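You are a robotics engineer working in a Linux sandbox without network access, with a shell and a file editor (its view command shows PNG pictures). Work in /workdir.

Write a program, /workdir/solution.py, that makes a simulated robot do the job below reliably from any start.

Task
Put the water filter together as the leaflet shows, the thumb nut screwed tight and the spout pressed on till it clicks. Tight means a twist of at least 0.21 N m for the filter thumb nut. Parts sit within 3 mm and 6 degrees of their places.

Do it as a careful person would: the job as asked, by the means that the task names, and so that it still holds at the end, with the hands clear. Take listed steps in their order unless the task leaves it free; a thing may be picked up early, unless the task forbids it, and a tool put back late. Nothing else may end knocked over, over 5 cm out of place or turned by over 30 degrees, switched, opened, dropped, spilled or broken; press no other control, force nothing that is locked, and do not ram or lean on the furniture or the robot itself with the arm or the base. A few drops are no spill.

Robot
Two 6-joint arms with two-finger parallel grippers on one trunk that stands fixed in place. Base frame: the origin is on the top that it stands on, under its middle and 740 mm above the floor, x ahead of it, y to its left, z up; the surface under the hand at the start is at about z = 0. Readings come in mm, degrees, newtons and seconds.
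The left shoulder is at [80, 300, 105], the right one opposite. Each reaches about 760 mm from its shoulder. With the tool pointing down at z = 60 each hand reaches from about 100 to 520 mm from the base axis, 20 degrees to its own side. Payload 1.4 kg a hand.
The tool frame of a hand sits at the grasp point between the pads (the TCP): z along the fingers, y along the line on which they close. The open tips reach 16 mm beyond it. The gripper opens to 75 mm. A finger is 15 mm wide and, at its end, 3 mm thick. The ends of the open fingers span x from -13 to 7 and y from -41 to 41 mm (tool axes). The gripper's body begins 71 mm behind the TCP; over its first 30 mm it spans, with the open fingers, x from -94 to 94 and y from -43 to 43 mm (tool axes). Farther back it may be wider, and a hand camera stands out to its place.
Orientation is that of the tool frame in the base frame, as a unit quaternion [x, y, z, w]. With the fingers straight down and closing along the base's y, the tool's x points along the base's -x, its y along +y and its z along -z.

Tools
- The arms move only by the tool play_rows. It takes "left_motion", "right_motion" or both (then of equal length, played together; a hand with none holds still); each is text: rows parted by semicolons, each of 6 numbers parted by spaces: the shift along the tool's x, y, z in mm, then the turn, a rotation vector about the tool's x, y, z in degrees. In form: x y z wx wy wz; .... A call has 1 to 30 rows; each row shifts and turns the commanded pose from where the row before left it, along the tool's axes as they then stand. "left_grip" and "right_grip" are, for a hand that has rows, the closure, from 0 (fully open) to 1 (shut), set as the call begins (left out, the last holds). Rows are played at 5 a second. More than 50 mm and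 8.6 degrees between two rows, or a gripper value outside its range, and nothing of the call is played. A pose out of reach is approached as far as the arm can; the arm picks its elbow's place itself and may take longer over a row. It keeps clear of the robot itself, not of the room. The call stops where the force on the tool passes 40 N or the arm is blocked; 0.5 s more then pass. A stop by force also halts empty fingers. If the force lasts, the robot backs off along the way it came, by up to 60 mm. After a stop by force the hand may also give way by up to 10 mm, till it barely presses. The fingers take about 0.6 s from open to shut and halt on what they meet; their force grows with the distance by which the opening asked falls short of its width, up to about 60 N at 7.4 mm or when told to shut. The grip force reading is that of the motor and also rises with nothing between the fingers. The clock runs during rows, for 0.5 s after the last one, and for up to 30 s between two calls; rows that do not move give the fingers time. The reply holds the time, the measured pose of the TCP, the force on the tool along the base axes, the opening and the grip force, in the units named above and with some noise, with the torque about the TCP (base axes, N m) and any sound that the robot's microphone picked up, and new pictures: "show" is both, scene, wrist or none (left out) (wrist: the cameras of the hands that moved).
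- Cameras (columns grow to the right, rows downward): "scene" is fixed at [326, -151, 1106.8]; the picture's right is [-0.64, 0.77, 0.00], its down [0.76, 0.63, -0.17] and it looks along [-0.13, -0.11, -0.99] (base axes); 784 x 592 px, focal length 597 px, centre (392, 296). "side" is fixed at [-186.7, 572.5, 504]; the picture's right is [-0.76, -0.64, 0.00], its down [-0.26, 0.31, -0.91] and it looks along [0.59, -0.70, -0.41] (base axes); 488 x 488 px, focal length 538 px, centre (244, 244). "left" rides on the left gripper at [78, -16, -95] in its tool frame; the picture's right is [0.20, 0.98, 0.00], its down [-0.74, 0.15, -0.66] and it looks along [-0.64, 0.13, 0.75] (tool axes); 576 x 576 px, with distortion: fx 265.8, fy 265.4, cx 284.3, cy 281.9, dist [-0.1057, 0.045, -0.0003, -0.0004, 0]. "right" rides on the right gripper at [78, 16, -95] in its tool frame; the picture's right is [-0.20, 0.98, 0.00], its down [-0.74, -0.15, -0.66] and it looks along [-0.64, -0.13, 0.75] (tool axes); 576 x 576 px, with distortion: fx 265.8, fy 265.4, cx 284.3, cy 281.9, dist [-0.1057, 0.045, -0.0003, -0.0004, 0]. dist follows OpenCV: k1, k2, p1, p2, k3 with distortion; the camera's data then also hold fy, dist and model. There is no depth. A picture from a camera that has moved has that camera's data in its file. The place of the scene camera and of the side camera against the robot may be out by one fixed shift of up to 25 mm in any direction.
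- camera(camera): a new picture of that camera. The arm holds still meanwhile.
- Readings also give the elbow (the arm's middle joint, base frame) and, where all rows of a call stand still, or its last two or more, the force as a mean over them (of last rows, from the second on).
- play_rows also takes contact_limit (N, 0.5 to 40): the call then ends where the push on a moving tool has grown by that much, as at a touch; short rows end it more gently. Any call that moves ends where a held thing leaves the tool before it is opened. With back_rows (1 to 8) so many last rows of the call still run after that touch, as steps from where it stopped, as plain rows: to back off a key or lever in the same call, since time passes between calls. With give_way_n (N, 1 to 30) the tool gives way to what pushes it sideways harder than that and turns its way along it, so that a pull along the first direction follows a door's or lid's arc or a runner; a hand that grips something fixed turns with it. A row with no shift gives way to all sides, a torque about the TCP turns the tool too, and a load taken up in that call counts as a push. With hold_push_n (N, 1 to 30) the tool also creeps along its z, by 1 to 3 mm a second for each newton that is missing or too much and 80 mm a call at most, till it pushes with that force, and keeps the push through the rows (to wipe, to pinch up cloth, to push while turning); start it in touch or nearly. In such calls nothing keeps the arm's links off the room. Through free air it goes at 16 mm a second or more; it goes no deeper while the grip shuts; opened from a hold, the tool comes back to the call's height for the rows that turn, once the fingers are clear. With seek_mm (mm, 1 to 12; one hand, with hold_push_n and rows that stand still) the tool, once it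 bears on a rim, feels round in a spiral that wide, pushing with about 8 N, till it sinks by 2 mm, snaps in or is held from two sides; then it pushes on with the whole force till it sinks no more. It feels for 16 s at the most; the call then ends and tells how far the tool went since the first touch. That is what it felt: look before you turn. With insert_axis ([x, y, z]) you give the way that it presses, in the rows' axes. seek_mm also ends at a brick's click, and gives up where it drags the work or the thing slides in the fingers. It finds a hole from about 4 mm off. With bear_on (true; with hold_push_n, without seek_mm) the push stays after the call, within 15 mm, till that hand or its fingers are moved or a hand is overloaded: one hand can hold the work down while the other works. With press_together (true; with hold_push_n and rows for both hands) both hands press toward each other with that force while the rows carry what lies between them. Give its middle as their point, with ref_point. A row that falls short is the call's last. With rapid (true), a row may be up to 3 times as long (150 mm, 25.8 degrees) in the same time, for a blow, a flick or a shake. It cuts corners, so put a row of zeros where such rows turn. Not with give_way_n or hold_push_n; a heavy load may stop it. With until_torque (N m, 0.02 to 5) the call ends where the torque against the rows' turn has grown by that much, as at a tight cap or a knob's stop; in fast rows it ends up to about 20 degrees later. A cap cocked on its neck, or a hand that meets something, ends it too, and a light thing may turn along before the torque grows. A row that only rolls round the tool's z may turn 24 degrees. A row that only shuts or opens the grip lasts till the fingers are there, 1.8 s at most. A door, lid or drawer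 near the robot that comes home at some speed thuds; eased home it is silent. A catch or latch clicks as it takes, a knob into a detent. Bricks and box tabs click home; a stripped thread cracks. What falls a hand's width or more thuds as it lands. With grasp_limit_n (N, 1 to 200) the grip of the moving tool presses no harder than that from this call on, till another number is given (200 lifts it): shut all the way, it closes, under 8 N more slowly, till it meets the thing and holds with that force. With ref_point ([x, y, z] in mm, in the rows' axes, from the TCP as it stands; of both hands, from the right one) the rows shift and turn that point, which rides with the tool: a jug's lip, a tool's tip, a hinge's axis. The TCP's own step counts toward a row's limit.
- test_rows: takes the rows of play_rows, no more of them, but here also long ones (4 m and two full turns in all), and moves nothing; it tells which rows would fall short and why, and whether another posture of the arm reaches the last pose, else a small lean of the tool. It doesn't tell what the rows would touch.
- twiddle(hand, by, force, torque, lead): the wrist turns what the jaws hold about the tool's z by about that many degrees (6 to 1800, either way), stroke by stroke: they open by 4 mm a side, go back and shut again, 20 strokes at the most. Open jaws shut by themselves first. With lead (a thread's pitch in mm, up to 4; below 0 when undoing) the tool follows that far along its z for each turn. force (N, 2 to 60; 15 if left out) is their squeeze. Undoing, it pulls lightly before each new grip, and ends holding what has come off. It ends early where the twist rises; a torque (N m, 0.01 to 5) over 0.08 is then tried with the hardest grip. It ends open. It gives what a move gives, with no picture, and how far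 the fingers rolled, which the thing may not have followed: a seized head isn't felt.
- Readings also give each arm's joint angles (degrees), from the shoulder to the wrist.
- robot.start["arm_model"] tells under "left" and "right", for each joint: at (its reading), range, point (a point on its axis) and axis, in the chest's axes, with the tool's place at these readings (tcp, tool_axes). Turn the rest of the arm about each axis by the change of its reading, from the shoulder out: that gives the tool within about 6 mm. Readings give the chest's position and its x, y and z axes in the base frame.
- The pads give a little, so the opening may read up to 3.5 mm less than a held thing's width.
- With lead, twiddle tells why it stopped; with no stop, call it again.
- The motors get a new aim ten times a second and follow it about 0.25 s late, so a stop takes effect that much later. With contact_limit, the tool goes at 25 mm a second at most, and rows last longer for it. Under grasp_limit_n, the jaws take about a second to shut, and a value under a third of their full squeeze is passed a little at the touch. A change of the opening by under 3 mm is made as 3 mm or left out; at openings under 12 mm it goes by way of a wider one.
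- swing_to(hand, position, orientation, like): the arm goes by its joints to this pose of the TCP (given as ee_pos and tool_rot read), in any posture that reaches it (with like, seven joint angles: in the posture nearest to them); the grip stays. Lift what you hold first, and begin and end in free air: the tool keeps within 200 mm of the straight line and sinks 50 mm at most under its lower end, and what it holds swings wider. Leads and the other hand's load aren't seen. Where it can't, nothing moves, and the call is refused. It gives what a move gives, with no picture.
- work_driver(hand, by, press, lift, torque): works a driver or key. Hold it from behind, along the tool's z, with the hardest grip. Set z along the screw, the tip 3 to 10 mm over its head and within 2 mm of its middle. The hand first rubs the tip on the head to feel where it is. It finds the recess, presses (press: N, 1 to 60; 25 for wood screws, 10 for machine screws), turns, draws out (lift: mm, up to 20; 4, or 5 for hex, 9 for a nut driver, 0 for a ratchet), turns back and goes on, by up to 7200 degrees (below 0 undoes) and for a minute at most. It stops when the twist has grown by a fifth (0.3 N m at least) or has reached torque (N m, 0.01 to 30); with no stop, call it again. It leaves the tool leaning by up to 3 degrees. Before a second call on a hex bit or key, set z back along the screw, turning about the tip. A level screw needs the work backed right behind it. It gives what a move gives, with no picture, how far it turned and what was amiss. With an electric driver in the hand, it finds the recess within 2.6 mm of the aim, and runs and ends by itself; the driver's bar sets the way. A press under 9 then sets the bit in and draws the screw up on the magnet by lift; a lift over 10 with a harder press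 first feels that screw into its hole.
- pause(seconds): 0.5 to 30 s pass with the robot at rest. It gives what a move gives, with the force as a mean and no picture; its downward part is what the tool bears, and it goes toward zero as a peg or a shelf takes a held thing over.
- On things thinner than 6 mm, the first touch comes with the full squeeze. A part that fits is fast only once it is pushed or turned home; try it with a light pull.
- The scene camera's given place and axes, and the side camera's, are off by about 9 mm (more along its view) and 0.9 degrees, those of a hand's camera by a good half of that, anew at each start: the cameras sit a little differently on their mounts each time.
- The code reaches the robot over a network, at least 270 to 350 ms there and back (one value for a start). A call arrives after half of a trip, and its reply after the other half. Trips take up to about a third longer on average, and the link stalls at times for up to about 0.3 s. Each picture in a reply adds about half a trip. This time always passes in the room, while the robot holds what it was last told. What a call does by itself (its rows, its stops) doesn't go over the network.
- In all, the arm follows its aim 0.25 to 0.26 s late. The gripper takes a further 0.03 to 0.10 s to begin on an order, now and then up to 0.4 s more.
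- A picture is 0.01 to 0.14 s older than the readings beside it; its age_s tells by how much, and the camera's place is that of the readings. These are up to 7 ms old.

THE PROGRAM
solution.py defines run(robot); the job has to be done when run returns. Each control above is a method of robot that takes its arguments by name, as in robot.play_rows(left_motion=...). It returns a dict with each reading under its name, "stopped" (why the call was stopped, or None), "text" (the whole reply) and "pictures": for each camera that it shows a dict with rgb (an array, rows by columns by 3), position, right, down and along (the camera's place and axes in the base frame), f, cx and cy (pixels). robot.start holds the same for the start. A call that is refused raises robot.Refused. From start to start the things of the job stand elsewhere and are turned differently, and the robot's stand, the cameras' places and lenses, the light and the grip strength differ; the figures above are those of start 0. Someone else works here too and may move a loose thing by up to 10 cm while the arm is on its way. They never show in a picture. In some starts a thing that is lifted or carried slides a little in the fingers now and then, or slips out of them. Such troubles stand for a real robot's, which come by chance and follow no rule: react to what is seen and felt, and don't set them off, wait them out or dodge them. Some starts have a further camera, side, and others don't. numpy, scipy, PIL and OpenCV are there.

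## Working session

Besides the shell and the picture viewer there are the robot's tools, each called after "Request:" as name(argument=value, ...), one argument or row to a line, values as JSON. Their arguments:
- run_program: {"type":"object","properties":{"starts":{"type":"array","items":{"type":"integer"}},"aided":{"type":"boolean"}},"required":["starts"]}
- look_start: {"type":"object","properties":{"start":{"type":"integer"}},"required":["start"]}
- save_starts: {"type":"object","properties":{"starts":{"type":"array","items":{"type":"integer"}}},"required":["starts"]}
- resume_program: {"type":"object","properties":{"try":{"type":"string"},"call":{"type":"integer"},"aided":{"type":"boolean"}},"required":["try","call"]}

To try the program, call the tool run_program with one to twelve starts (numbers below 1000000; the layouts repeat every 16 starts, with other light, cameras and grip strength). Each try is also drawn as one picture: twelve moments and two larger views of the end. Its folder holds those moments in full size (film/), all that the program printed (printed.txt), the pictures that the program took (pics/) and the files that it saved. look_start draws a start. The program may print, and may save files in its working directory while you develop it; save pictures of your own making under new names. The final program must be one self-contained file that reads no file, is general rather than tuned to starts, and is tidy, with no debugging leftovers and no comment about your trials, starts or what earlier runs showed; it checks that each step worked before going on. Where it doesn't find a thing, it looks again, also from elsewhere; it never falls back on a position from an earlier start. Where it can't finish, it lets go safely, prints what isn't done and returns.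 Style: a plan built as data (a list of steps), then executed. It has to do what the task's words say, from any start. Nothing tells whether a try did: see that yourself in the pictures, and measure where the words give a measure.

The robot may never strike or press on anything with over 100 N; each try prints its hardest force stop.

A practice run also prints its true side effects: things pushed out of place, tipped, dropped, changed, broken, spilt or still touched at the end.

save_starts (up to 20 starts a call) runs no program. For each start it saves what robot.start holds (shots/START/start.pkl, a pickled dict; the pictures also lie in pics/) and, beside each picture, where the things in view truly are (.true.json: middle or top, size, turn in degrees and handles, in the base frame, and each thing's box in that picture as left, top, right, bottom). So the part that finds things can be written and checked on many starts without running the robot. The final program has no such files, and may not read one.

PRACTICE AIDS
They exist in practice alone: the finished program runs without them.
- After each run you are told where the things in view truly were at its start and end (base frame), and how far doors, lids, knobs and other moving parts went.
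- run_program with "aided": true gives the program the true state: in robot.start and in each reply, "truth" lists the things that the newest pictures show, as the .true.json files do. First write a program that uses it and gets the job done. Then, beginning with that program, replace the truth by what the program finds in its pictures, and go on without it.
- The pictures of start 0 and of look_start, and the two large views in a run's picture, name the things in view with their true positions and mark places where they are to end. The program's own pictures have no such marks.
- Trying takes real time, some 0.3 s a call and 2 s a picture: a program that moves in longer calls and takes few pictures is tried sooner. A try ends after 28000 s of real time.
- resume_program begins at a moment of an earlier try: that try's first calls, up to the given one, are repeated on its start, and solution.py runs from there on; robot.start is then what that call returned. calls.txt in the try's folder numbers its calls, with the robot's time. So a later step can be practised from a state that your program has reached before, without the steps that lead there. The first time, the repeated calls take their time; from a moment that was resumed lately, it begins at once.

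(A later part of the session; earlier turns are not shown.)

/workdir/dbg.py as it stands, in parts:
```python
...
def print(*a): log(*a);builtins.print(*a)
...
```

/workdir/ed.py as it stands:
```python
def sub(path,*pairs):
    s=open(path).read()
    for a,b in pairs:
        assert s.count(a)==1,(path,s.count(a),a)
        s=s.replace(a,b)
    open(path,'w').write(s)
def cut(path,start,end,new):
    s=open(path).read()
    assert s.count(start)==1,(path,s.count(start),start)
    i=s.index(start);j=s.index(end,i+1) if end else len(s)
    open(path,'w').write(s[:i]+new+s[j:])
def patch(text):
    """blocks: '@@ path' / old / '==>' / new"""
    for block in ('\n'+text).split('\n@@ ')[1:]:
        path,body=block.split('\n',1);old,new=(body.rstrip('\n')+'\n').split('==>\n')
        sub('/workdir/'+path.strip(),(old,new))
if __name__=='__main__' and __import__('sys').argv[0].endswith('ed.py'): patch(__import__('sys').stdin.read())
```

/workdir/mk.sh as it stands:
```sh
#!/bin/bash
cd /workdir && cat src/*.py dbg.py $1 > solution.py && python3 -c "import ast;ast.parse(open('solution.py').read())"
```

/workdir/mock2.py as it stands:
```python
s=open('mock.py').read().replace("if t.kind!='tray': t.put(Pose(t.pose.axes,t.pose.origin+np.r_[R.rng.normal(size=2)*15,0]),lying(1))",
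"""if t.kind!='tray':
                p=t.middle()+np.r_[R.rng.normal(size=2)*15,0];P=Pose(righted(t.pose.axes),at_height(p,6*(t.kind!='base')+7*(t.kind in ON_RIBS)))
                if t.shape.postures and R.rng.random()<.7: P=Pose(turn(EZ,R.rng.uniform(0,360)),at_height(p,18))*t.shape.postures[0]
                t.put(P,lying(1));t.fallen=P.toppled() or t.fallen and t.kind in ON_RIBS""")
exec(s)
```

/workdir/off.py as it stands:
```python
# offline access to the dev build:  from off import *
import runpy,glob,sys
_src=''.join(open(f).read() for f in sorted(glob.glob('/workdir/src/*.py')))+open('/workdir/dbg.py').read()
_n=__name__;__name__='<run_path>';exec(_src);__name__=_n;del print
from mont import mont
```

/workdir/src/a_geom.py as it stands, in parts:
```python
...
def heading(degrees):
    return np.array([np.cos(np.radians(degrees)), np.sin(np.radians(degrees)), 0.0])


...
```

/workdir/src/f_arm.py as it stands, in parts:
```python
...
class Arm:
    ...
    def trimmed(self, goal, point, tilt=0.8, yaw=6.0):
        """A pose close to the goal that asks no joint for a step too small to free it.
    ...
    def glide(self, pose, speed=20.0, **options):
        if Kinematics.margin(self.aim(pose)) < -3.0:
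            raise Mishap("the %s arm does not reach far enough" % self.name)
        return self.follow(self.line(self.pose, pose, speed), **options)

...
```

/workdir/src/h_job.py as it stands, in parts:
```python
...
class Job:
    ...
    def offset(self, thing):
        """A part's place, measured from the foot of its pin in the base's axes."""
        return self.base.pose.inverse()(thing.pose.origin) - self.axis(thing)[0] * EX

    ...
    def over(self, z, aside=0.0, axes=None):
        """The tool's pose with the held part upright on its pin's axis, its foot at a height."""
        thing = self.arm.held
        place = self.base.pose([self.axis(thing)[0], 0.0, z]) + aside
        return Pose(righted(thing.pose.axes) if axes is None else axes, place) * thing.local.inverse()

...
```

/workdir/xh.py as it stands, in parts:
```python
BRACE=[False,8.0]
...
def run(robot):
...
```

```bash
cd /workdir && cat src/f_arm.py src/i_plan.py; cat xf.py; cat xh.py
```

```text
# ---------------------------------------------------------------- arms

class Trouble(Exception):
    """A step cannot be done."""


class Mishap(Trouble):
    """A step went wrong in a way that a new attempt may put right."""


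class Arm:
    """One arm: where its hand truly is, and how to lead its joints through their friction."""

    BAND = np.array([0.48, 0.38, 1.07, 1.2, 0.8, 0.8])
    BAND_PER_LOAD = np.array([0.0, 0.14, 0.0, 0.0, 1.6, 0.0])
    SAG = np.array([0.0, 0.07, 0.22, 0.28, 0.48, 0.0])
    LASH = np.array([0.18, 0.05, 0.03, 0.06, 0.2, 0.05])
    SLACK = np.array([0.07, 0.04, 0.04, 0.08, 0.1, 0.1])
    STIFFNESS = np.array([80.0, 80.0, 80.0, 30.0, 30.0, 30.0])

    def __init__(self, robot, belief, name):
        self.robot, self.belief, self.name = robot, belief, name
        self.side = 1 if name == "left" else -1
        self.stand = np.round(robot.start["chest position"]) + [60.0, 300.0 * self.side, 0.0]
        self.foot = Frame(belief, Pose(turn(EY, -0.6), self.stand), [8.0, 4.0, 2.0, 0.35, 0.7, 0.05])
        self.errors = np.array([np.zeros(6), self.SAG, self.LASH, np.zeros(6)])
        belief.join(self, np.r_[0.6, 0.8, 1.2, 2.0, 1.8, 2.8, 0.4 * self.SAG, 0.5 * self.LASH, self.SLACK])
        self.bias, self.drag, self.lean = np.zeros((3, 6))
        self.doubt = np.diag(np.repeat([0.0, 0.3, 0.15], 6) ** 2)
        self.restart(robot.start, 0.2)
        mount = self.read_pose.inverse() * told_pose(robot.start["pictures"][name])
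        self.camera = Frame(belief, mount, [4.5, 3.5, 5.0, 0.35, 0.35, 0.35], self)
        self.fingers = Thing(belief, "fingers", Pose(), np.zeros(6), self, finger_shape(OPEN, self.side))
        self.held, self.other, self.parked, self.heard = None, None, False, ""
        self.finger_looks, self.glare = 0, 0.0

    def dazzled(self):
        """Whether its camera is so overexposed that white things hardly show."""
        return self.glare > 0.2

    # -- the true pose

    def shift(self, step):
        self.errors += step.reshape(4, 6)
        self.links = None

    def terms(self, q, lean):
        """What each row of `errors` is multiplied by: offset, sag, backlash and slack."""
        return np.array([np.ones(6), Kinematics.loads(q), -lean, np.ones(6)])

    def angles(self):
        return self.q + np.sum(self.errors * self.terms(self.q, self.lean), 0)

    def linkage(self):
        if self.links is None:
            self.links = Kinematics.linkage(self.angles())
        return self.links

    @property
    def pose(self):
        return self.foot.pose * self.linkage()[2]

    def jacobian(self):
        points, axes, tool = self.linkage()
        turned = self.foot.pose.axes
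        joints = np.vstack([turned @ np.radians(np.cross(axes, tool.origin - points)).T, turned @ axes.T])
        result = levered(self.foot.jacobian(), turned @ tool.origin)
        result[:, self.slots] = np.hstack([joints * term for term in self.terms(self.q, self.lean)])
        return result

    def aim(self, pose):
        """The motor angles at which the tool truly has this pose."""
        links = Kinematics.inverse(self.foot.pose.inverse() * pose)
        return links - np.sum(self.errors * self.terms(links, np.zeros(6)), 0)

    def reached(self, q):
        """The true pose of the tool at these motor angles."""
        return self.foot.pose * Kinematics.forward(q + np.sum(self.errors * self.terms(q, np.zeros(6)), 0))

    def trimmed(self, goal, point, tilt=0.8, yaw=6.0):
        """A pose close to the goal that asks no joint for a step too small to free it.

        `point` is the spot of the tool that matters most; `tilt` and `yaw` are the degrees
        that count as much as a third of a millimetre there.
        """
        want, have = Kinematics.inverse(self.foot.pose.inverse() * goal), self.angles()
        points, axes, tool = Kinematics.linkage(want)
        effect = np.vstack([np.radians(np.cross(axes, tool(point) - points)).T * 3.0, axes.T / [[tilt], [tilt], [yaw]]])
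        choices = []
        for moving in map(np.array, product((False, True), repeat=6)):
            miss = have - want
            miss[moving] = np.linalg.lstsq(effect[:, moving], -effect[:, ~moving] @ miss[~moving], rcond=None)[0]
            if np.all(np.abs(want + miss - have)[moving] > 0.3):
                choices.append((np.sum((effect @ miss) ** 2) + np.sum((0.15 * effect[:, moving]) ** 2), want + miss))
        return self.foot.pose * Kinematics.forward(min(choices, key=lambda choice: choice[0])[1])

    # -- driving

    def read(self, reply):
        self.reply = dict(reply, pictures=dict(reply.get("pictures") or {}))
        self.read_pose = Pose(Rotation.from_quat(reply[self.name + "_tool_rot"]).as_matrix(), reply[self.name + "_ee_pos"])
        self.gap = reply[self.name + "_finger_gap"]
        self.force = np.array(reply[self.name + "_ft_force"], float)
        self.torque = np.array(reply[self.name + "_torque"], float)
        self.q = Kinematics.inverse(Pose(self.read_pose.axes, self.read_pose.origin - self.stand))
        self.links = None

    def moved(self, reply):
        """Take in the reply to a call that may have moved the arm."""
        before = self.q
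        self.read(reply)
        self.heard += str(reply.get("heard", ""))
        travel = self.q - before
        self.lean = np.clip(self.lean + travel / 0.25, -1.0, 1.0)
        keep = np.exp(-np.abs(travel) / 6.0 - 0.03)
        self.errors[3] *= keep
        self.belief.loosen(self.slots[18:], self.SLACK * np.sqrt(1 - keep ** 2), keep)

    def send(self, commands, grip=None, **options):
        """Play a list of commanded joint angles as rows; tell whether all were played."""
        poses = [Kinematics.forward(q) for q in [self.command] + list(commands)]
        steps = [a.inverse() * b for a, b in zip(poses, poses[1:])]
        options[self.name + "_motion"] = "; ".join(
            " ".join("%.3f" % v for v in np.r_[step.origin, rotvec(step.axes)]) for step in steps)
        if grip is not None:
            options[self.name + "_grip"] = float(np.clip(1.0 - grip / OPEN, 0.0, 1.0))
        self.moved(self.robot.play_rows(**options))
        moving, self.command = np.any(commands[-1] != self.command), np.array(commands[-1])
        stop = self.reply["stopped"] or next((value for key, value in self.reply.items() if "out of reach" in key), None)
        if stop:
            for arm in (self, self.other):
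                arm.restart(self.reply, 0.6)
            if "short by 0.0 mm" in str(stop):
                self.command = Kinematics.inverse(Pose(self.read_pose.axes, poses[-1].origin))
            if "until_torque" not in options and (moving or self.reply["stopped"]):
                raise Mishap("the %s arm was stopped (%s)" % (self.name, stop))
        return not stop

    def restart(self, reply, spread):
        """Take the commanded pose to be the measured one, give or take some degrees a joint."""
        self.read(reply)
        self.command, twists = self.q.copy(), Kinematics.twists(self.q)
        self.doubt[:6] = self.doubt[:, :6] = 0.0
        self.doubt[:6, :6] = twists @ twists.T * spread ** 2

    def band(self, q):
        """By how much a command has to lead each joint to move it against its friction."""
        return self.BAND + self.BAND_PER_LOAD * np.abs(Kinematics.loads(q)) + self.drag

    def learn(self, sense, stuck, travel):
        """Update the commanded pose, and the joints' bias and drag, from those last led in `sense`."""
        drift = np.r_[np.zeros(6), 3.0, 10.0, 10.0, 10.0, 3.0, 3.0, np.ones(6)] * 1e-4
        self.doubt += np.diag(drift) * min(travel + 3.0, 25.0)
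        rows = np.c_[np.linalg.inv(Kinematics.twists(self.q)), np.eye(6), np.diag(sense)][sense != 0.0]
        miss = (self.command - self.q - self.bias - sense * (self.band(self.q) + 0.15 * stuck))[sense != 0.0]
        scatter = rows @ self.doubt @ rows.T
        gain = self.doubt @ rows.T @ np.linalg.inv(scatter + np.diag(0.04 + 0.01 * miss ** 2 / (0.04 + np.diag(scatter))))
        twist, bias, drag = (gain @ miss).reshape(3, 6)
        self.doubt -= gain @ rows @ self.doubt
        self.command = Kinematics.inverse(Pose().nudged(-twist) * Kinematics.forward(self.command))
        self.bias, self.drag = self.bias + bias, np.clip(self.drag + drag, -0.6 * self.BAND, 1.5 * self.BAND)

    def follow(self, path, wait=0, rest=3, free=np.inf, **options):
        """Take the joints through a list of angles, leading each by its dead band.

        A first row takes up the bands, so that the joints start together.
        The bands are learnt from moves that end within `free` mm, and so have met nothing.
        """
        start = self.q.copy()
        commands, sense, run = [], np.zeros(6), np.zeros(6)
        last = start - self.errors[2] * self.lean
        for q in path:
            moving = np.abs(q - last) > 0.08
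            now = np.where(moving, np.sign(q - last), sense)
            run = np.where(now == sense, run, 0.0) + np.abs(q - last) * moving
            sense, last = now, np.where(moving, q, last)
            if not commands and BRACE[0]:
                lacking = sense * (start + self.bias - self.command) + 0.85 * self.band(q)
                commands.append(self.command + sense * np.maximum(lacking, 0.0))
            commands.append(self.bias + np.where(sense, q + sense * (self.band(q) + self.errors[2]), start))
        commands, pace = np.clip(commands, Kinematics.LOW + 0.3, Kinematics.HIGH - 0.3), 2.8 if options.get("rapid") else 1.0
        commands = [self.command] * wait + self.spaced(commands, pace) + [commands[-1]] * rest
        whole, self.parked = True, False
        while whole and commands:
            count = len(commands) if len(commands) <= 30 else 26
            whole, commands = self.send(commands[:count], **options), commands[count:]
        if whole and np.linalg.norm(self.reached(path[-1])(TIPS) - self.pose(TIPS)) < free:
            self.learn(sense * (run > 0.2), np.abs(self.q - start) < 0.1, np.abs(self.q - start).max())
        return whole

    def spaced(self, commands, pace=1.0):
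        """The same commands with further ones between them, so that no row is too long."""
        result, last = [], self.command
        for q in commands:
            step = Kinematics.forward(q).minus(Kinematics.forward(last))
            count = int(max(np.linalg.norm(step[:3]) / 42.0, np.linalg.norm(step[3:]) / 7.5, np.abs(q - last).max() / 9.0) / pace) + 1
            result += [last + (q - last) * (k + 1) / count for k in range(count)]
            last = q
        return result

    def line(self, start, end, speed):
        """Joint angles along a straight line, a set for each row, slowing down toward the end."""
        step = end.minus(start)
        count = int(max(np.linalg.norm(step[:3]) / speed, np.linalg.norm(step[3:]) / 6.0)) + 1
        shares = [(k + 1) / count for k in range(count - 1)] + [1 - 0.35 / count, 1 - 0.1 / count, 1.0]
        return [self.aim(start.nudged(step * share)) for share in shares]

    def glide(self, pose, speed=20.0, **options):
        if Kinematics.margin(self.aim(pose)) < -3.0:
            raise Mishap("the %s arm does not reach far enough" % self.name)
        return self.follow(self.line(self.pose, pose, speed), **options)

    def settle(self, goal, point, within, yaw=6.0):
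        """Bring a point of the tool to its place in a pose, correcting what a first move leaves over."""
        for _ in range(3):
            self.glide(self.trimmed(goal, point, yaw=yaw), 8.0, free=8.0)
            if np.linalg.norm((self.pose(point) - goal(point)) / within) < 1.0:
                break

    def grip(self, width, rows=5, **options):
        return self.send([self.command] * rows, grip=width, **options)

    def bearing_down(self, q, force):
        """The motor angles that press the fingertips straight down with a force, against something at `q`."""
        points, axes, tool = Kinematics.linkage(q)
        levers = np.cross(axes, tool(TIPS) - points)[:, 2] / 1000.0
        return q - np.degrees(force * levers / self.STIFFNESS)

    def balls(self, pose):
        """The arm with its tool at a pose, as balls (x, y, z, radius) in the room."""
        joints = self.foot.pose(Kinematics.linkage(self.aim(pose))[0][[0, 2, 3]])
        links = np.vstack([np.linspace(joints[0], joints[1], 5), np.linspace(joints[1], joints[2], 6)])
        hand = hand_balls(self.gap, self.side)[::3]
        return np.vstack([np.c_[links, np.full(len(links), 50.0)], np.c_[pose(hand[:, :3]), hand[:, 3] + 10.0]])


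# ---------------------------------------------------------------- the plan

PLAN = [
    ("find the parts", Job.survey, ()),
    ("fit the seal ring", Job.thread, ("ring", 22.0)),
    ("fit the first strainer disc", Job.thread, ("disc", 22.0)),
    ("fit the carbon cartridge", Job.thread, ("carbon cartridge", 29.0)),
    ("fit the second strainer disc", Job.thread, ("disc", 59.0)),
    ("fit the resin cartridge", Job.thread, ("resin cartridge", 66.0)),
    ("fit the third strainer disc", Job.thread, ("disc", 96.0)),
    ("fit the mineral cartridge", Job.thread, ("mineral cartridge", 103.0)),
    ("fit the sleeve", Job.thread, ("sleeve", 26.0)),
    ("fit the lid", Job.thread, ("lid", 136.0)),
    ("set the thumb nut on the rod", Job.thread, ("nut", NUT_START)),
    ("run the thumb nut down", Job.run_down, ()),
    ("screw the thumb nut tight", Job.tighten, ()),
    ("set the spout on its nipple", Job.thread, ("spout", SPOUT_SEAT + 1.0)),
    ("press the spout on", Job.press_spout, ()),
    ("take the hands clear", Job.withdraw, ()),
]
ATTEMPTS = 10


def carry_out(job, label, action, arguments):
    """Do one step, starting it anew after a mishap."""
    for attempt in range(ATTEMPTS):
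        try:
            if attempt:
                job.regroup()
            return action(job, *arguments)
        except Mishap as mishap:
            print("%s: %s" % (label, mishap))
    raise Trouble("it went wrong %d times" % ATTEMPTS)


def run(robot):
    job = Job(Cell(robot))
    for done, step in enumerate(PLAN):
        try:
            carry_out(job, *step)
        except (Trouble, robot.Refused) as trouble:
            print("Stopped: %s. Not done: %s." % (trouble, "; ".join(label for label, _, _ in PLAN[done:])))
            with suppress(Trouble, robot.Refused):
                job.leave_off()
            return
    print("The water filter is assembled.")




LOAD,FROM,UPTO=None,0,16
def run(robot):
    robot=Spy(robot)
    job=load(LOAD,robot) if LOAD else Job(Cell(robot))
    t0=time.process_time()
    for k in range(FROM,UPTO):
        log('== step',k,PLAN[k][0],'call',DBG['calls'],'t %.0f'%(DBG.get('last') or {}).get('time',0),'cpu %.0f'%(time.process_time()-t0))
        try:
            carry_out(job,*PLAN[k])
        except (Trouble,robot.Refused) as e:
            print('STOPPED',k,repr(e)); save(job,'fail')
            with suppress(Trouble,robot.Refused): job.leave_off()
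            return
        if k==0: report(job.cell)
        save(job,'p%d'%k)
    print('DONE t %.0f'%DBG['last']['time'])

BRACE=[False,8.0]
LOAD='059_start183/p12'
def run(robot):
    robot=Spy(robot)
    job=load(LOAD,robot);rng=np.random.default_rng(2)
    thing=job.part('spout');job.pick(thing);job.carry();arm=job.arm;top=NIPPLE_TOP
    job.lower(top+8);job.watch()
    res={}
    for rep in range(10):
        aside=np.r_[rng.normal(size=2)*1.5,0]
        for var in ((False,3.),(False,1.8),(True,1.8),(False,1.)):
            BRACE[:]=False,8.
            job.lower(top+35);job.lower(top+20,aside);job.lower(top+8)
            if job.astride(thing) > 0.7 or job.offset(thing)[2] > top + 9.0:
                arm.settle(job.over(top + 5.0), thing.local.origin, [0.9, 0.9, 4.0])
            R=turn(EZ,-arm.q[0])@job.base.pose.axes
            a=R@job.offset(thing);BRACE[:]=var
            left=job.lower(top-8,free=5.)
            b=R@job.offset(thing);BRACE[:]=False,8.
            res.setdefault(var,[]).append('%s%.1f>%.1f'%('X' if left>5 else '',a[0],b[0]))
            job.lower(top+8)
            if left>5: job.watch(knocked=True)
            if job.clicked(): print('clicked');break
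    for k,v in res.items(): print(k,v)
```

```bash
cd /workdir && cp old/src_ctx13b/f_arm.py src/ && python3 ed.py <<'EOF'
@@ src/h_job.py
    def lower(self, z, aside=0.0, **options):
==>
    def lower(self, z, aside=0.0, speed=8.0, **options):
@@ src/h_job.py
        arm.glide(arm.trimmed(self.over(z, aside), thing.local.origin, yaw=2.5), BRACE[1], **options)
==>
        arm.glide(arm.trimmed(self.over(z, aside), thing.local.origin, yaw=2.5), speed, **options)
@@ src/h_job.py
        down = self.slide(z, slack)
==>
        down = self.slide(z, slack, 3.0)
@@ src/h_job.py
    def slide(self, z, slack):
==>
    def slide(self, z, slack, speed=8.0):
@@ src/h_job.py
            if z > self.offset(thing)[2] or self.lower(z, far * heading(sight + way), free=slack + 1.0) < slack:
==>
            if z > self.offset(thing)[2] or self.lower(z, far * heading(sight + way), speed, free=slack + 1.0) < slack:
EOF
grep -n BRACE src/*; diff -r src old/src_ctx13b; cat t82.py; ./mk.sh xf.py; export OMP_NUM_THREADS=1; /usr/bin/time -v timeout 500 python3 mock2.py 031_start35/p0 1 0.05 3 4 2>&1 | tail -40 | grep -v "^\s*\(Page\|Socket\|Swaps\|File\|Signals\|Average\|Major\|Minor\|Vol\|Invol\)"
```

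```text
diff -r src/h_job.py old/src_ctx13b/h_job.py
224c224
<     def watch(self, knocked=False):
---
>     def watch(self):
232c232
<             self.seek_in_hand(view, held, knocked)
---
>             self.seek_in_hand(view, held)
253,257c253,254
<     def seek_in_hand(self, view, held, knocked):
<         """Search for the held part where it may have moved to in the fingers; keep that place if it fits much better.
< 
<         A spout that has slid looks much like one that has swung; it swings only when its foot is knocked.
<         """
---
>     def seek_in_hand(self, view, held):
>         """Search for the held part where it may have moved to in the fingers; keep that place if it fits much better."""
262,263d258
<         if knocked and thing.kind == "spout":
<             angles, rates = np.arange(-13.5, 14.0, 1.5), (0.02, 0.02, 0.0)
294c289
<     def lower(self, z, aside=0.0, speed=8.0, **options):
---
>     def lower(self, z, aside=0.0, **options):
300c295
<         arm.glide(arm.trimmed(self.over(z, aside), thing.local.origin, yaw=2.5), speed, **options)
---
>         arm.glide(arm.trimmed(self.over(z, aside), thing.local.origin), 8.0, **options)
358,359c353,354
<         down = self.slide(z, slack, 3.0)
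<         if seen > self.watch(knocked=True) and thing.kind not in FAINT and not arm.dazzled():
---
>         down = self.slide(z, slack)
>         if seen > self.watch() and thing.kind not in FAINT and not arm.dazzled():
371c366
<     def slide(self, z, slack, speed=8.0):
---
>     def slide(self, z, slack):
381,382c376,377
<                 self.watch(knocked=True)
<             if z > self.offset(thing)[2] or self.lower(z, far * heading(sight + way), speed, free=slack + 1.0) < slack:
---
>                 self.watch()
>             if z > self.offset(thing)[2] or self.lower(z, far * heading(sight + way), free=slack + 1.0) < slack:
import pickle,numpy as np,sys,glob,re
np.set_printoptions(suppress=True,linewidth=200,precision=1)
rows=[]
for d in sorted(glob.glob('runs/0[345]*')):
    try: f=open(d+'/joints.pkl','rb');L=open(d+'/log.txt').read().split('\n')
    except: continue
    if int(d[5:8])<36: continue
    last={};dq={}
    while True:
        try: name,c,ok,cmd,q,F,T=pickle.load(f)
        except Exception: break
        if name in last: dq[c]=q-last[name]
        last[name]=q
    step=None;first=True
    for l in L:
        if l.startswith('== step'): step=int(l.split()[2]);first=True
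        m=re.match(r'\s+to (155.0|157.3|30.0) c(\d+) \[(.*?)\]',l)
        if m and first:
            first=False;z=float(m[3].split()[2]);top=39 if step==13 else 164
            rows.append((step,z>top-2.5,*np.abs(dq[int(m[2])])))
            if step==13 and z>top-2.5: print(d,m[2],z,dq[int(m[2])])
r=np.array(rows)
for s in sorted(set(r[:,0])): print(int(s),int(r[r[:,0]==s,1].sum()),(r[:,0]==s).sum(),end=' | ')
print()
for sel,nm in ((np.isin(r[:,0],(9,10,13)),'tight'),(~np.isin(r[:,0],(9,10,13)),'loose')):
  for lo,hi in ((0,.5),(.5,1.5),(1.5,3),(3,5),(5,8),(8,40)):
    k=sel&(r[:,7]>=lo)&(r[:,7]<hi);print(nm,'roll',lo,hi,int(r[k,1].sum()),k.sum())
k=np.isin(r[:,0],(9,10,13))
for j in (2,4,5,6):
  print('joint',j-1,[(lo,int(r[k&(r[:,j]>=lo)&(r[:,j]<hi),1].sum()),int((k&(r[:,j]>=lo)&(r[:,j]<hi)).sum())) for lo,hi in ((0,.2),(.2,.6),(.6,1.5),(1.5,2.5),(2.5,30))])
bash: line 639: /usr/bin/time: No such file or directory
```

```bash
cd /workdir && export OMP_NUM_THREADS=1; cat > memrun.py <<'EOF'
import subprocess,sys,resource
r=subprocess.run(sys.argv[1:])
print('peak MB',resource.getrusage(resource.RUSAGE_CHILDREN).ru_maxrss/1024)
EOF
timeout 550 python3 memrun.py python3 mock2.py 031_start35/p0 1 0.05 3 4 2>&1 | tail -20; cat replay.py; cat dbg.py
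```

```text
run the thumb nut down: the left arm was stopped (force)
screw the thumb nut tight: the left arm was stopped (force)
screw the thumb nut tight: the left arm was stopped (force)
The thumb nut is tight: 0.35 N m.
set the spout on its nipple: the spout does not show where it was
3 DONE 432 17s
fit the carbon cartridge: the right arm was stopped (force)
fit the second strainer disc: the left arm was stopped (held thing left)
fit the resin cartridge: the fingers did not get the resin cartridge
fit the resin cartridge: the right arm was stopped (held thing left)
fit the third strainer disc: the right arm was stopped (held thing left)
fit the mineral cartridge: the mineral cartridge has turned in the fingers
fit the mineral cartridge: the mineral cartridge does not show where it was
set the thumb nut on the rod: the left arm was stopped (force)
set the thumb nut on the rod: the left arm was stopped (held thing left)
screw the thumb nut tight: the nut has left the fingers
The thumb nut is tight: 0.35 N m.
set the spout on its nipple: the left arm was stopped (held thing left)
4 DONE 454 18s
peak MB 142.34765625
from off import *
import json,re
from PIL import Image
class Tape:
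    def __init__(s,d):
        n=int(d.split('start')[-1]);s.start=pickle.load(open(d+'/start.pkl' if os.path.exists(d+'/start.pkl') else f'/workdir/shots/{n}/start.pkl','rb'));s.d=d;s.looks=set(map(int,re.findall(r'look \d+ c(\d+)',open(d+'/log.txt').read())))
        fh=open(d+'/joints.pkl','rb');s.J={}
        while True:
            try: r=pickle.load(fh);s.J[r[1]]=r
            except EOFError: break
        s.pics=[f for f in sorted(glob.glob(d+'/pics/*.png')) if '/000_' not in f]
        s.kinds=[l.split()[-1] for l in open(d+'/calls.txt') if l.strip()]
        s.truth=pickle.load(open(sorted(glob.glob(d+'/v*.pkl'))[-1],'rb'))[-1]
    def pic(s,f):
        j=json.load(open(f[:-4]+'.json'));k=f[:-4].split('_')[-1];p=dict(s.start['pictures'][k]);p['rgb']=np.array(Image.open(f).convert('RGB'));return p
    def camera(s,camera): return {'pictures':{'scene':s.now}}
    def events(s,cell):
        pics=list(s.pics);last={}
        for c,kind in enumerate(s.kinds,1):
            if kind=='camera':
                s.now=s.pic(pics.pop(0));yield None
            else:
                name,_,ok,cmd,q,F,T=s.J[c];arm=[a for a in cell.arms if a.name==name][0];p=Kinematics.forward(q)
                rep={name+'_tool_rot':Rotation.from_matrix(p.axes).as_quat(),name+'_ee_pos':p.origin+arm.stand,name+'_finger_gap':75.,name+'_ft_force':F,name+'_torque':T}
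                look=c in s.looks
                if look: rep['pictures']={name:s.pic(pics.pop(0))}
                arm.moved(rep)
                if look: yield arm
def play(d,limit=99,hook=None):
    global log
    T=Tape('/workdir/runs/'+d);DBG.update(n=0,truth=T.truth);os.chdir('/tmp')
    Arm.send=lambda *a,**k:True
    cell=Cell(T)
    for k,arm in enumerate(T.events(cell)):
        if hook: hook(cell,arm,k)
        cell.look(arm) if arm else cell.overview()
        if k+1>=limit: break
    return cell
# ---- development harness
import pickle, os, time
np.set_printoptions(suppress=True, linewidth=220, precision=1)
KIND={'filter base':'base','seal ring':'ring','strainer disc':'disc','filter sleeve':'sleeve','filter lid':'lid','filter thumb nut':'nut','filter spout':'spout','cartridge tray':'tray','housing tray':'tray'}
DBG=dict(n=0,truth=[],calls=0)
import builtins
def log(*a):
    with open('log.txt','a') as f: builtins.print(*a,file=f)
def print(*a): log(*a);builtins.print(*a)
def truth_pose(t):
    R=turn(EZ,t['yaw']);o=at_height(t['centre'],t['foot_top_z'][0])
    if t['name']=='filter base': o=o-R@[19.8,0,0]
    if t['name']=='filter spout': o=o-R@[17.7,0,0]
    return Pose(R,o)
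def truth_of(thing):
    c=[t for t in DBG['truth'] if KIND.get(t['name'],t['name'])==thing.kind and 'foot_top_z' in t]
    return min(c,key=lambda t:np.linalg.norm(truth_pose(t).origin-thing.pose.origin)) if c else None
class Spy:
    def __init__(self,robot): DBG['truth']=robot.start.get('truth') or []; pickle.dump(dict(robot.start),open('start.pkl','wb')); self.r=robot; self.start=robot.start; self.Refused=robot.Refused
    def __getattr__(self,k):
        if k.startswith('__') or k=='r': raise AttributeError(k)
        f=getattr(self.r,k)
        def g(**kw):
            rep=f(**kw);DBG['calls']+=1
            if rep.get('truth'):
                new=rep['truth'];names=[t['name'] for t in new]
                DBG['truth']=new+[t for t in DBG['truth'] if t['name'] not in names or ('disc' in t['name'] and names.count(t['name'])<3 and min(np.linalg.norm(np.subtract(t['centre'],u['centre'])) for u in new if 'disc' in u['name'])>3 )]
            odd=[str(v)[:150] for kk,v in rep.items() if k!='test_rows' and v and ('reach' in kk or 'sound' in kk or 'heard' in kk or kk=='stopped')]
            if odd: (log if 'torque grew' in odd[0] or odd==['snap'] else print)('  !',DBG['calls'],k,odd)
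            DBG['last']=rep
            return rep
        return g
    def __getstate__(self): return {'x':1}
    def __setstate__(self,s): pass
def snap(cell,view,tag):
    im=(255*(view.rgb/255)**0.75).astype(np.uint8);im=cv2.resize(im,None,fx=2,fy=2,interpolation=cv2.INTER_CUBIC)
    for l in outlines(view,cell.things,cell.things):
        o,w=view.nearest_edges(l.pixels,l.along,l.normals,1,l.thing.shape.gains)
        for p,g in zip(l.pixels,(w>.3)&(np.abs(o)<1)): cv2.circle(im,(int((p[0]+.25)*16),int((p[1]+.25)*16)),8,(0,255,0) if g else (255,0,255),-1,cv2.LINE_AA,3)
    if view.camera is not cell.scene: im=im[::-1,::-1]
    cv2.imwrite('o%03d_%s.jpg'%(DBG['n'],tag),im[...,::-1],[1,88]);DBG['n']+=1
_look=Cell.look
def look(self,arm,*a,**k):
    b=arm.pose;v=_look(self,arm,*a,**k)
    log('   look',DBG['n'],'c%d'%DBG['calls'],arm.name[0],'g%.2f'%arm.glare,'jump',arm.pose.minus(b),' '.join('%s%.0f'%(t.kind[:2] if t.found else t.kind[:2].upper(),t.match*10) for t in self.things if t.shown>.25))
    pickle.dump((dict(rgb=v.rgb,f=v.focal[0],fy=v.focal[1],cx=v.centre[0]+.5,cy=v.centre[1]+.5,dist=v.radial),v.eye.axes,v.eye.origin,v.open>.5,[(t.kind,t.pose.axes,t.pose.origin,t.found) for t in self.things],DBG['truth']),open('v%03d.pkl'%DBG['n'],'wb'))
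    snap(self,v,arm.name[0]);return v
Cell.look=look
def report(cell,rel=None):
    out=[]
    for t in cell.things:
        tt=truth_of(t)
        if tt: out.append('%s%s'%(t.kind[:3],t.pose.origin-truth_pose(tt).origin))
    log('   est-true',' '.join(out))
def _module():
    import sys,types
    m=types.ModuleType('sol');m.__dict__.update({k:v for k,v in globals().items() if not k.startswith('__')});sys.modules['sol']=m
    for k,v in list(globals().items()):
        if isinstance(v,type) and v.__module__=='<run_path>': v.__module__='sol'
def save(obj,name):
    _module()
    pickle.dump((obj,dict(DBG,last=None)),open(name+'.pkl','wb'));log('saved',name,'at call',DBG['calls'])
def load(path,robot):
    _module()
    obj,d=pickle.load(open('/workdir/runs/'+path+'.pkl','rb'));DBG.update(d)
    cell=getattr(obj,'cell',obj)
    for t in cell.things: t.shape=SHAPES[t.kind]
    for t in cell.things+[a.fingers for a in cell.arms]: t.__dict__.setdefault('fallen',False);t.__dict__.setdefault('hints',[]);t.__dict__.setdefault('home',t.pose.origin);t.__dict__.setdefault('pointing',np.zeros(3))
    for o in [cell]+cell.arms: o.robot=robot;o.__dict__.setdefault('glare',0.)
    obj.__dict__.setdefault('shunned',[]);obj.__dict__.setdefault('setbacks',0)
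    for t in cell.all('ribs'): t.put(t.pose,np.zeros(6))
    return obj
def note(*a): log('  ',*a)
def note_offset(job,arm,tag=''):
    t=arm.held;b=job.base;cell=job.cell
    J=t.jacobian()[:3]-levered(b.jacobian(),t.pose.origin-b.pose.origin)[:3]
    R=turn(EZ,arm.q[0]).T
    log('   to',tag,'c%d'%DBG['calls'],np.round(R@(t.pose.origin-b.pose.origin),1),'sd',np.sqrt(np.diag(R@J@cell.belief.cover@J.T@R.T)),'tilt',R[:2,:2]@np.degrees(t.pose.axes[:2,2]),'F',R@arm.force)
_send=Arm.send
def send(self,commands,*a,**k):
    ok=_send(self,commands,*a,**k)
    with open('joints.pkl','ab') as f: pickle.dump((self.name,DBG['calls'],ok,np.array(commands[-1]),self.q.copy(),self.force,self.torque),f)
    return ok
Arm.send=send
```

```bash
cd /workdir && cp -r src old/src_ctx14a && (nohup sh -c 'for i in $(seq 1 600); do echo "$(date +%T) $(free -m | awk "/Mem/{print \$3,\$7}") $(ps -eo rss,comm --sort=-rss | sed -n 2,7p | awk "{printf \"%d:%s \",\$1/1024,\$2}")"; sleep 5; done' > /tmp/mem.log 2>&1 &) ; sleep 1; cat /tmp/mem.log; df -h /workdir | tail -1
```

```text
04:29:51 420 3564 24:python3.13 14:process_api 4:sh 3:ps 3:awk 3:bash 
/dev/vda        252G   49G   33G  60% /
```

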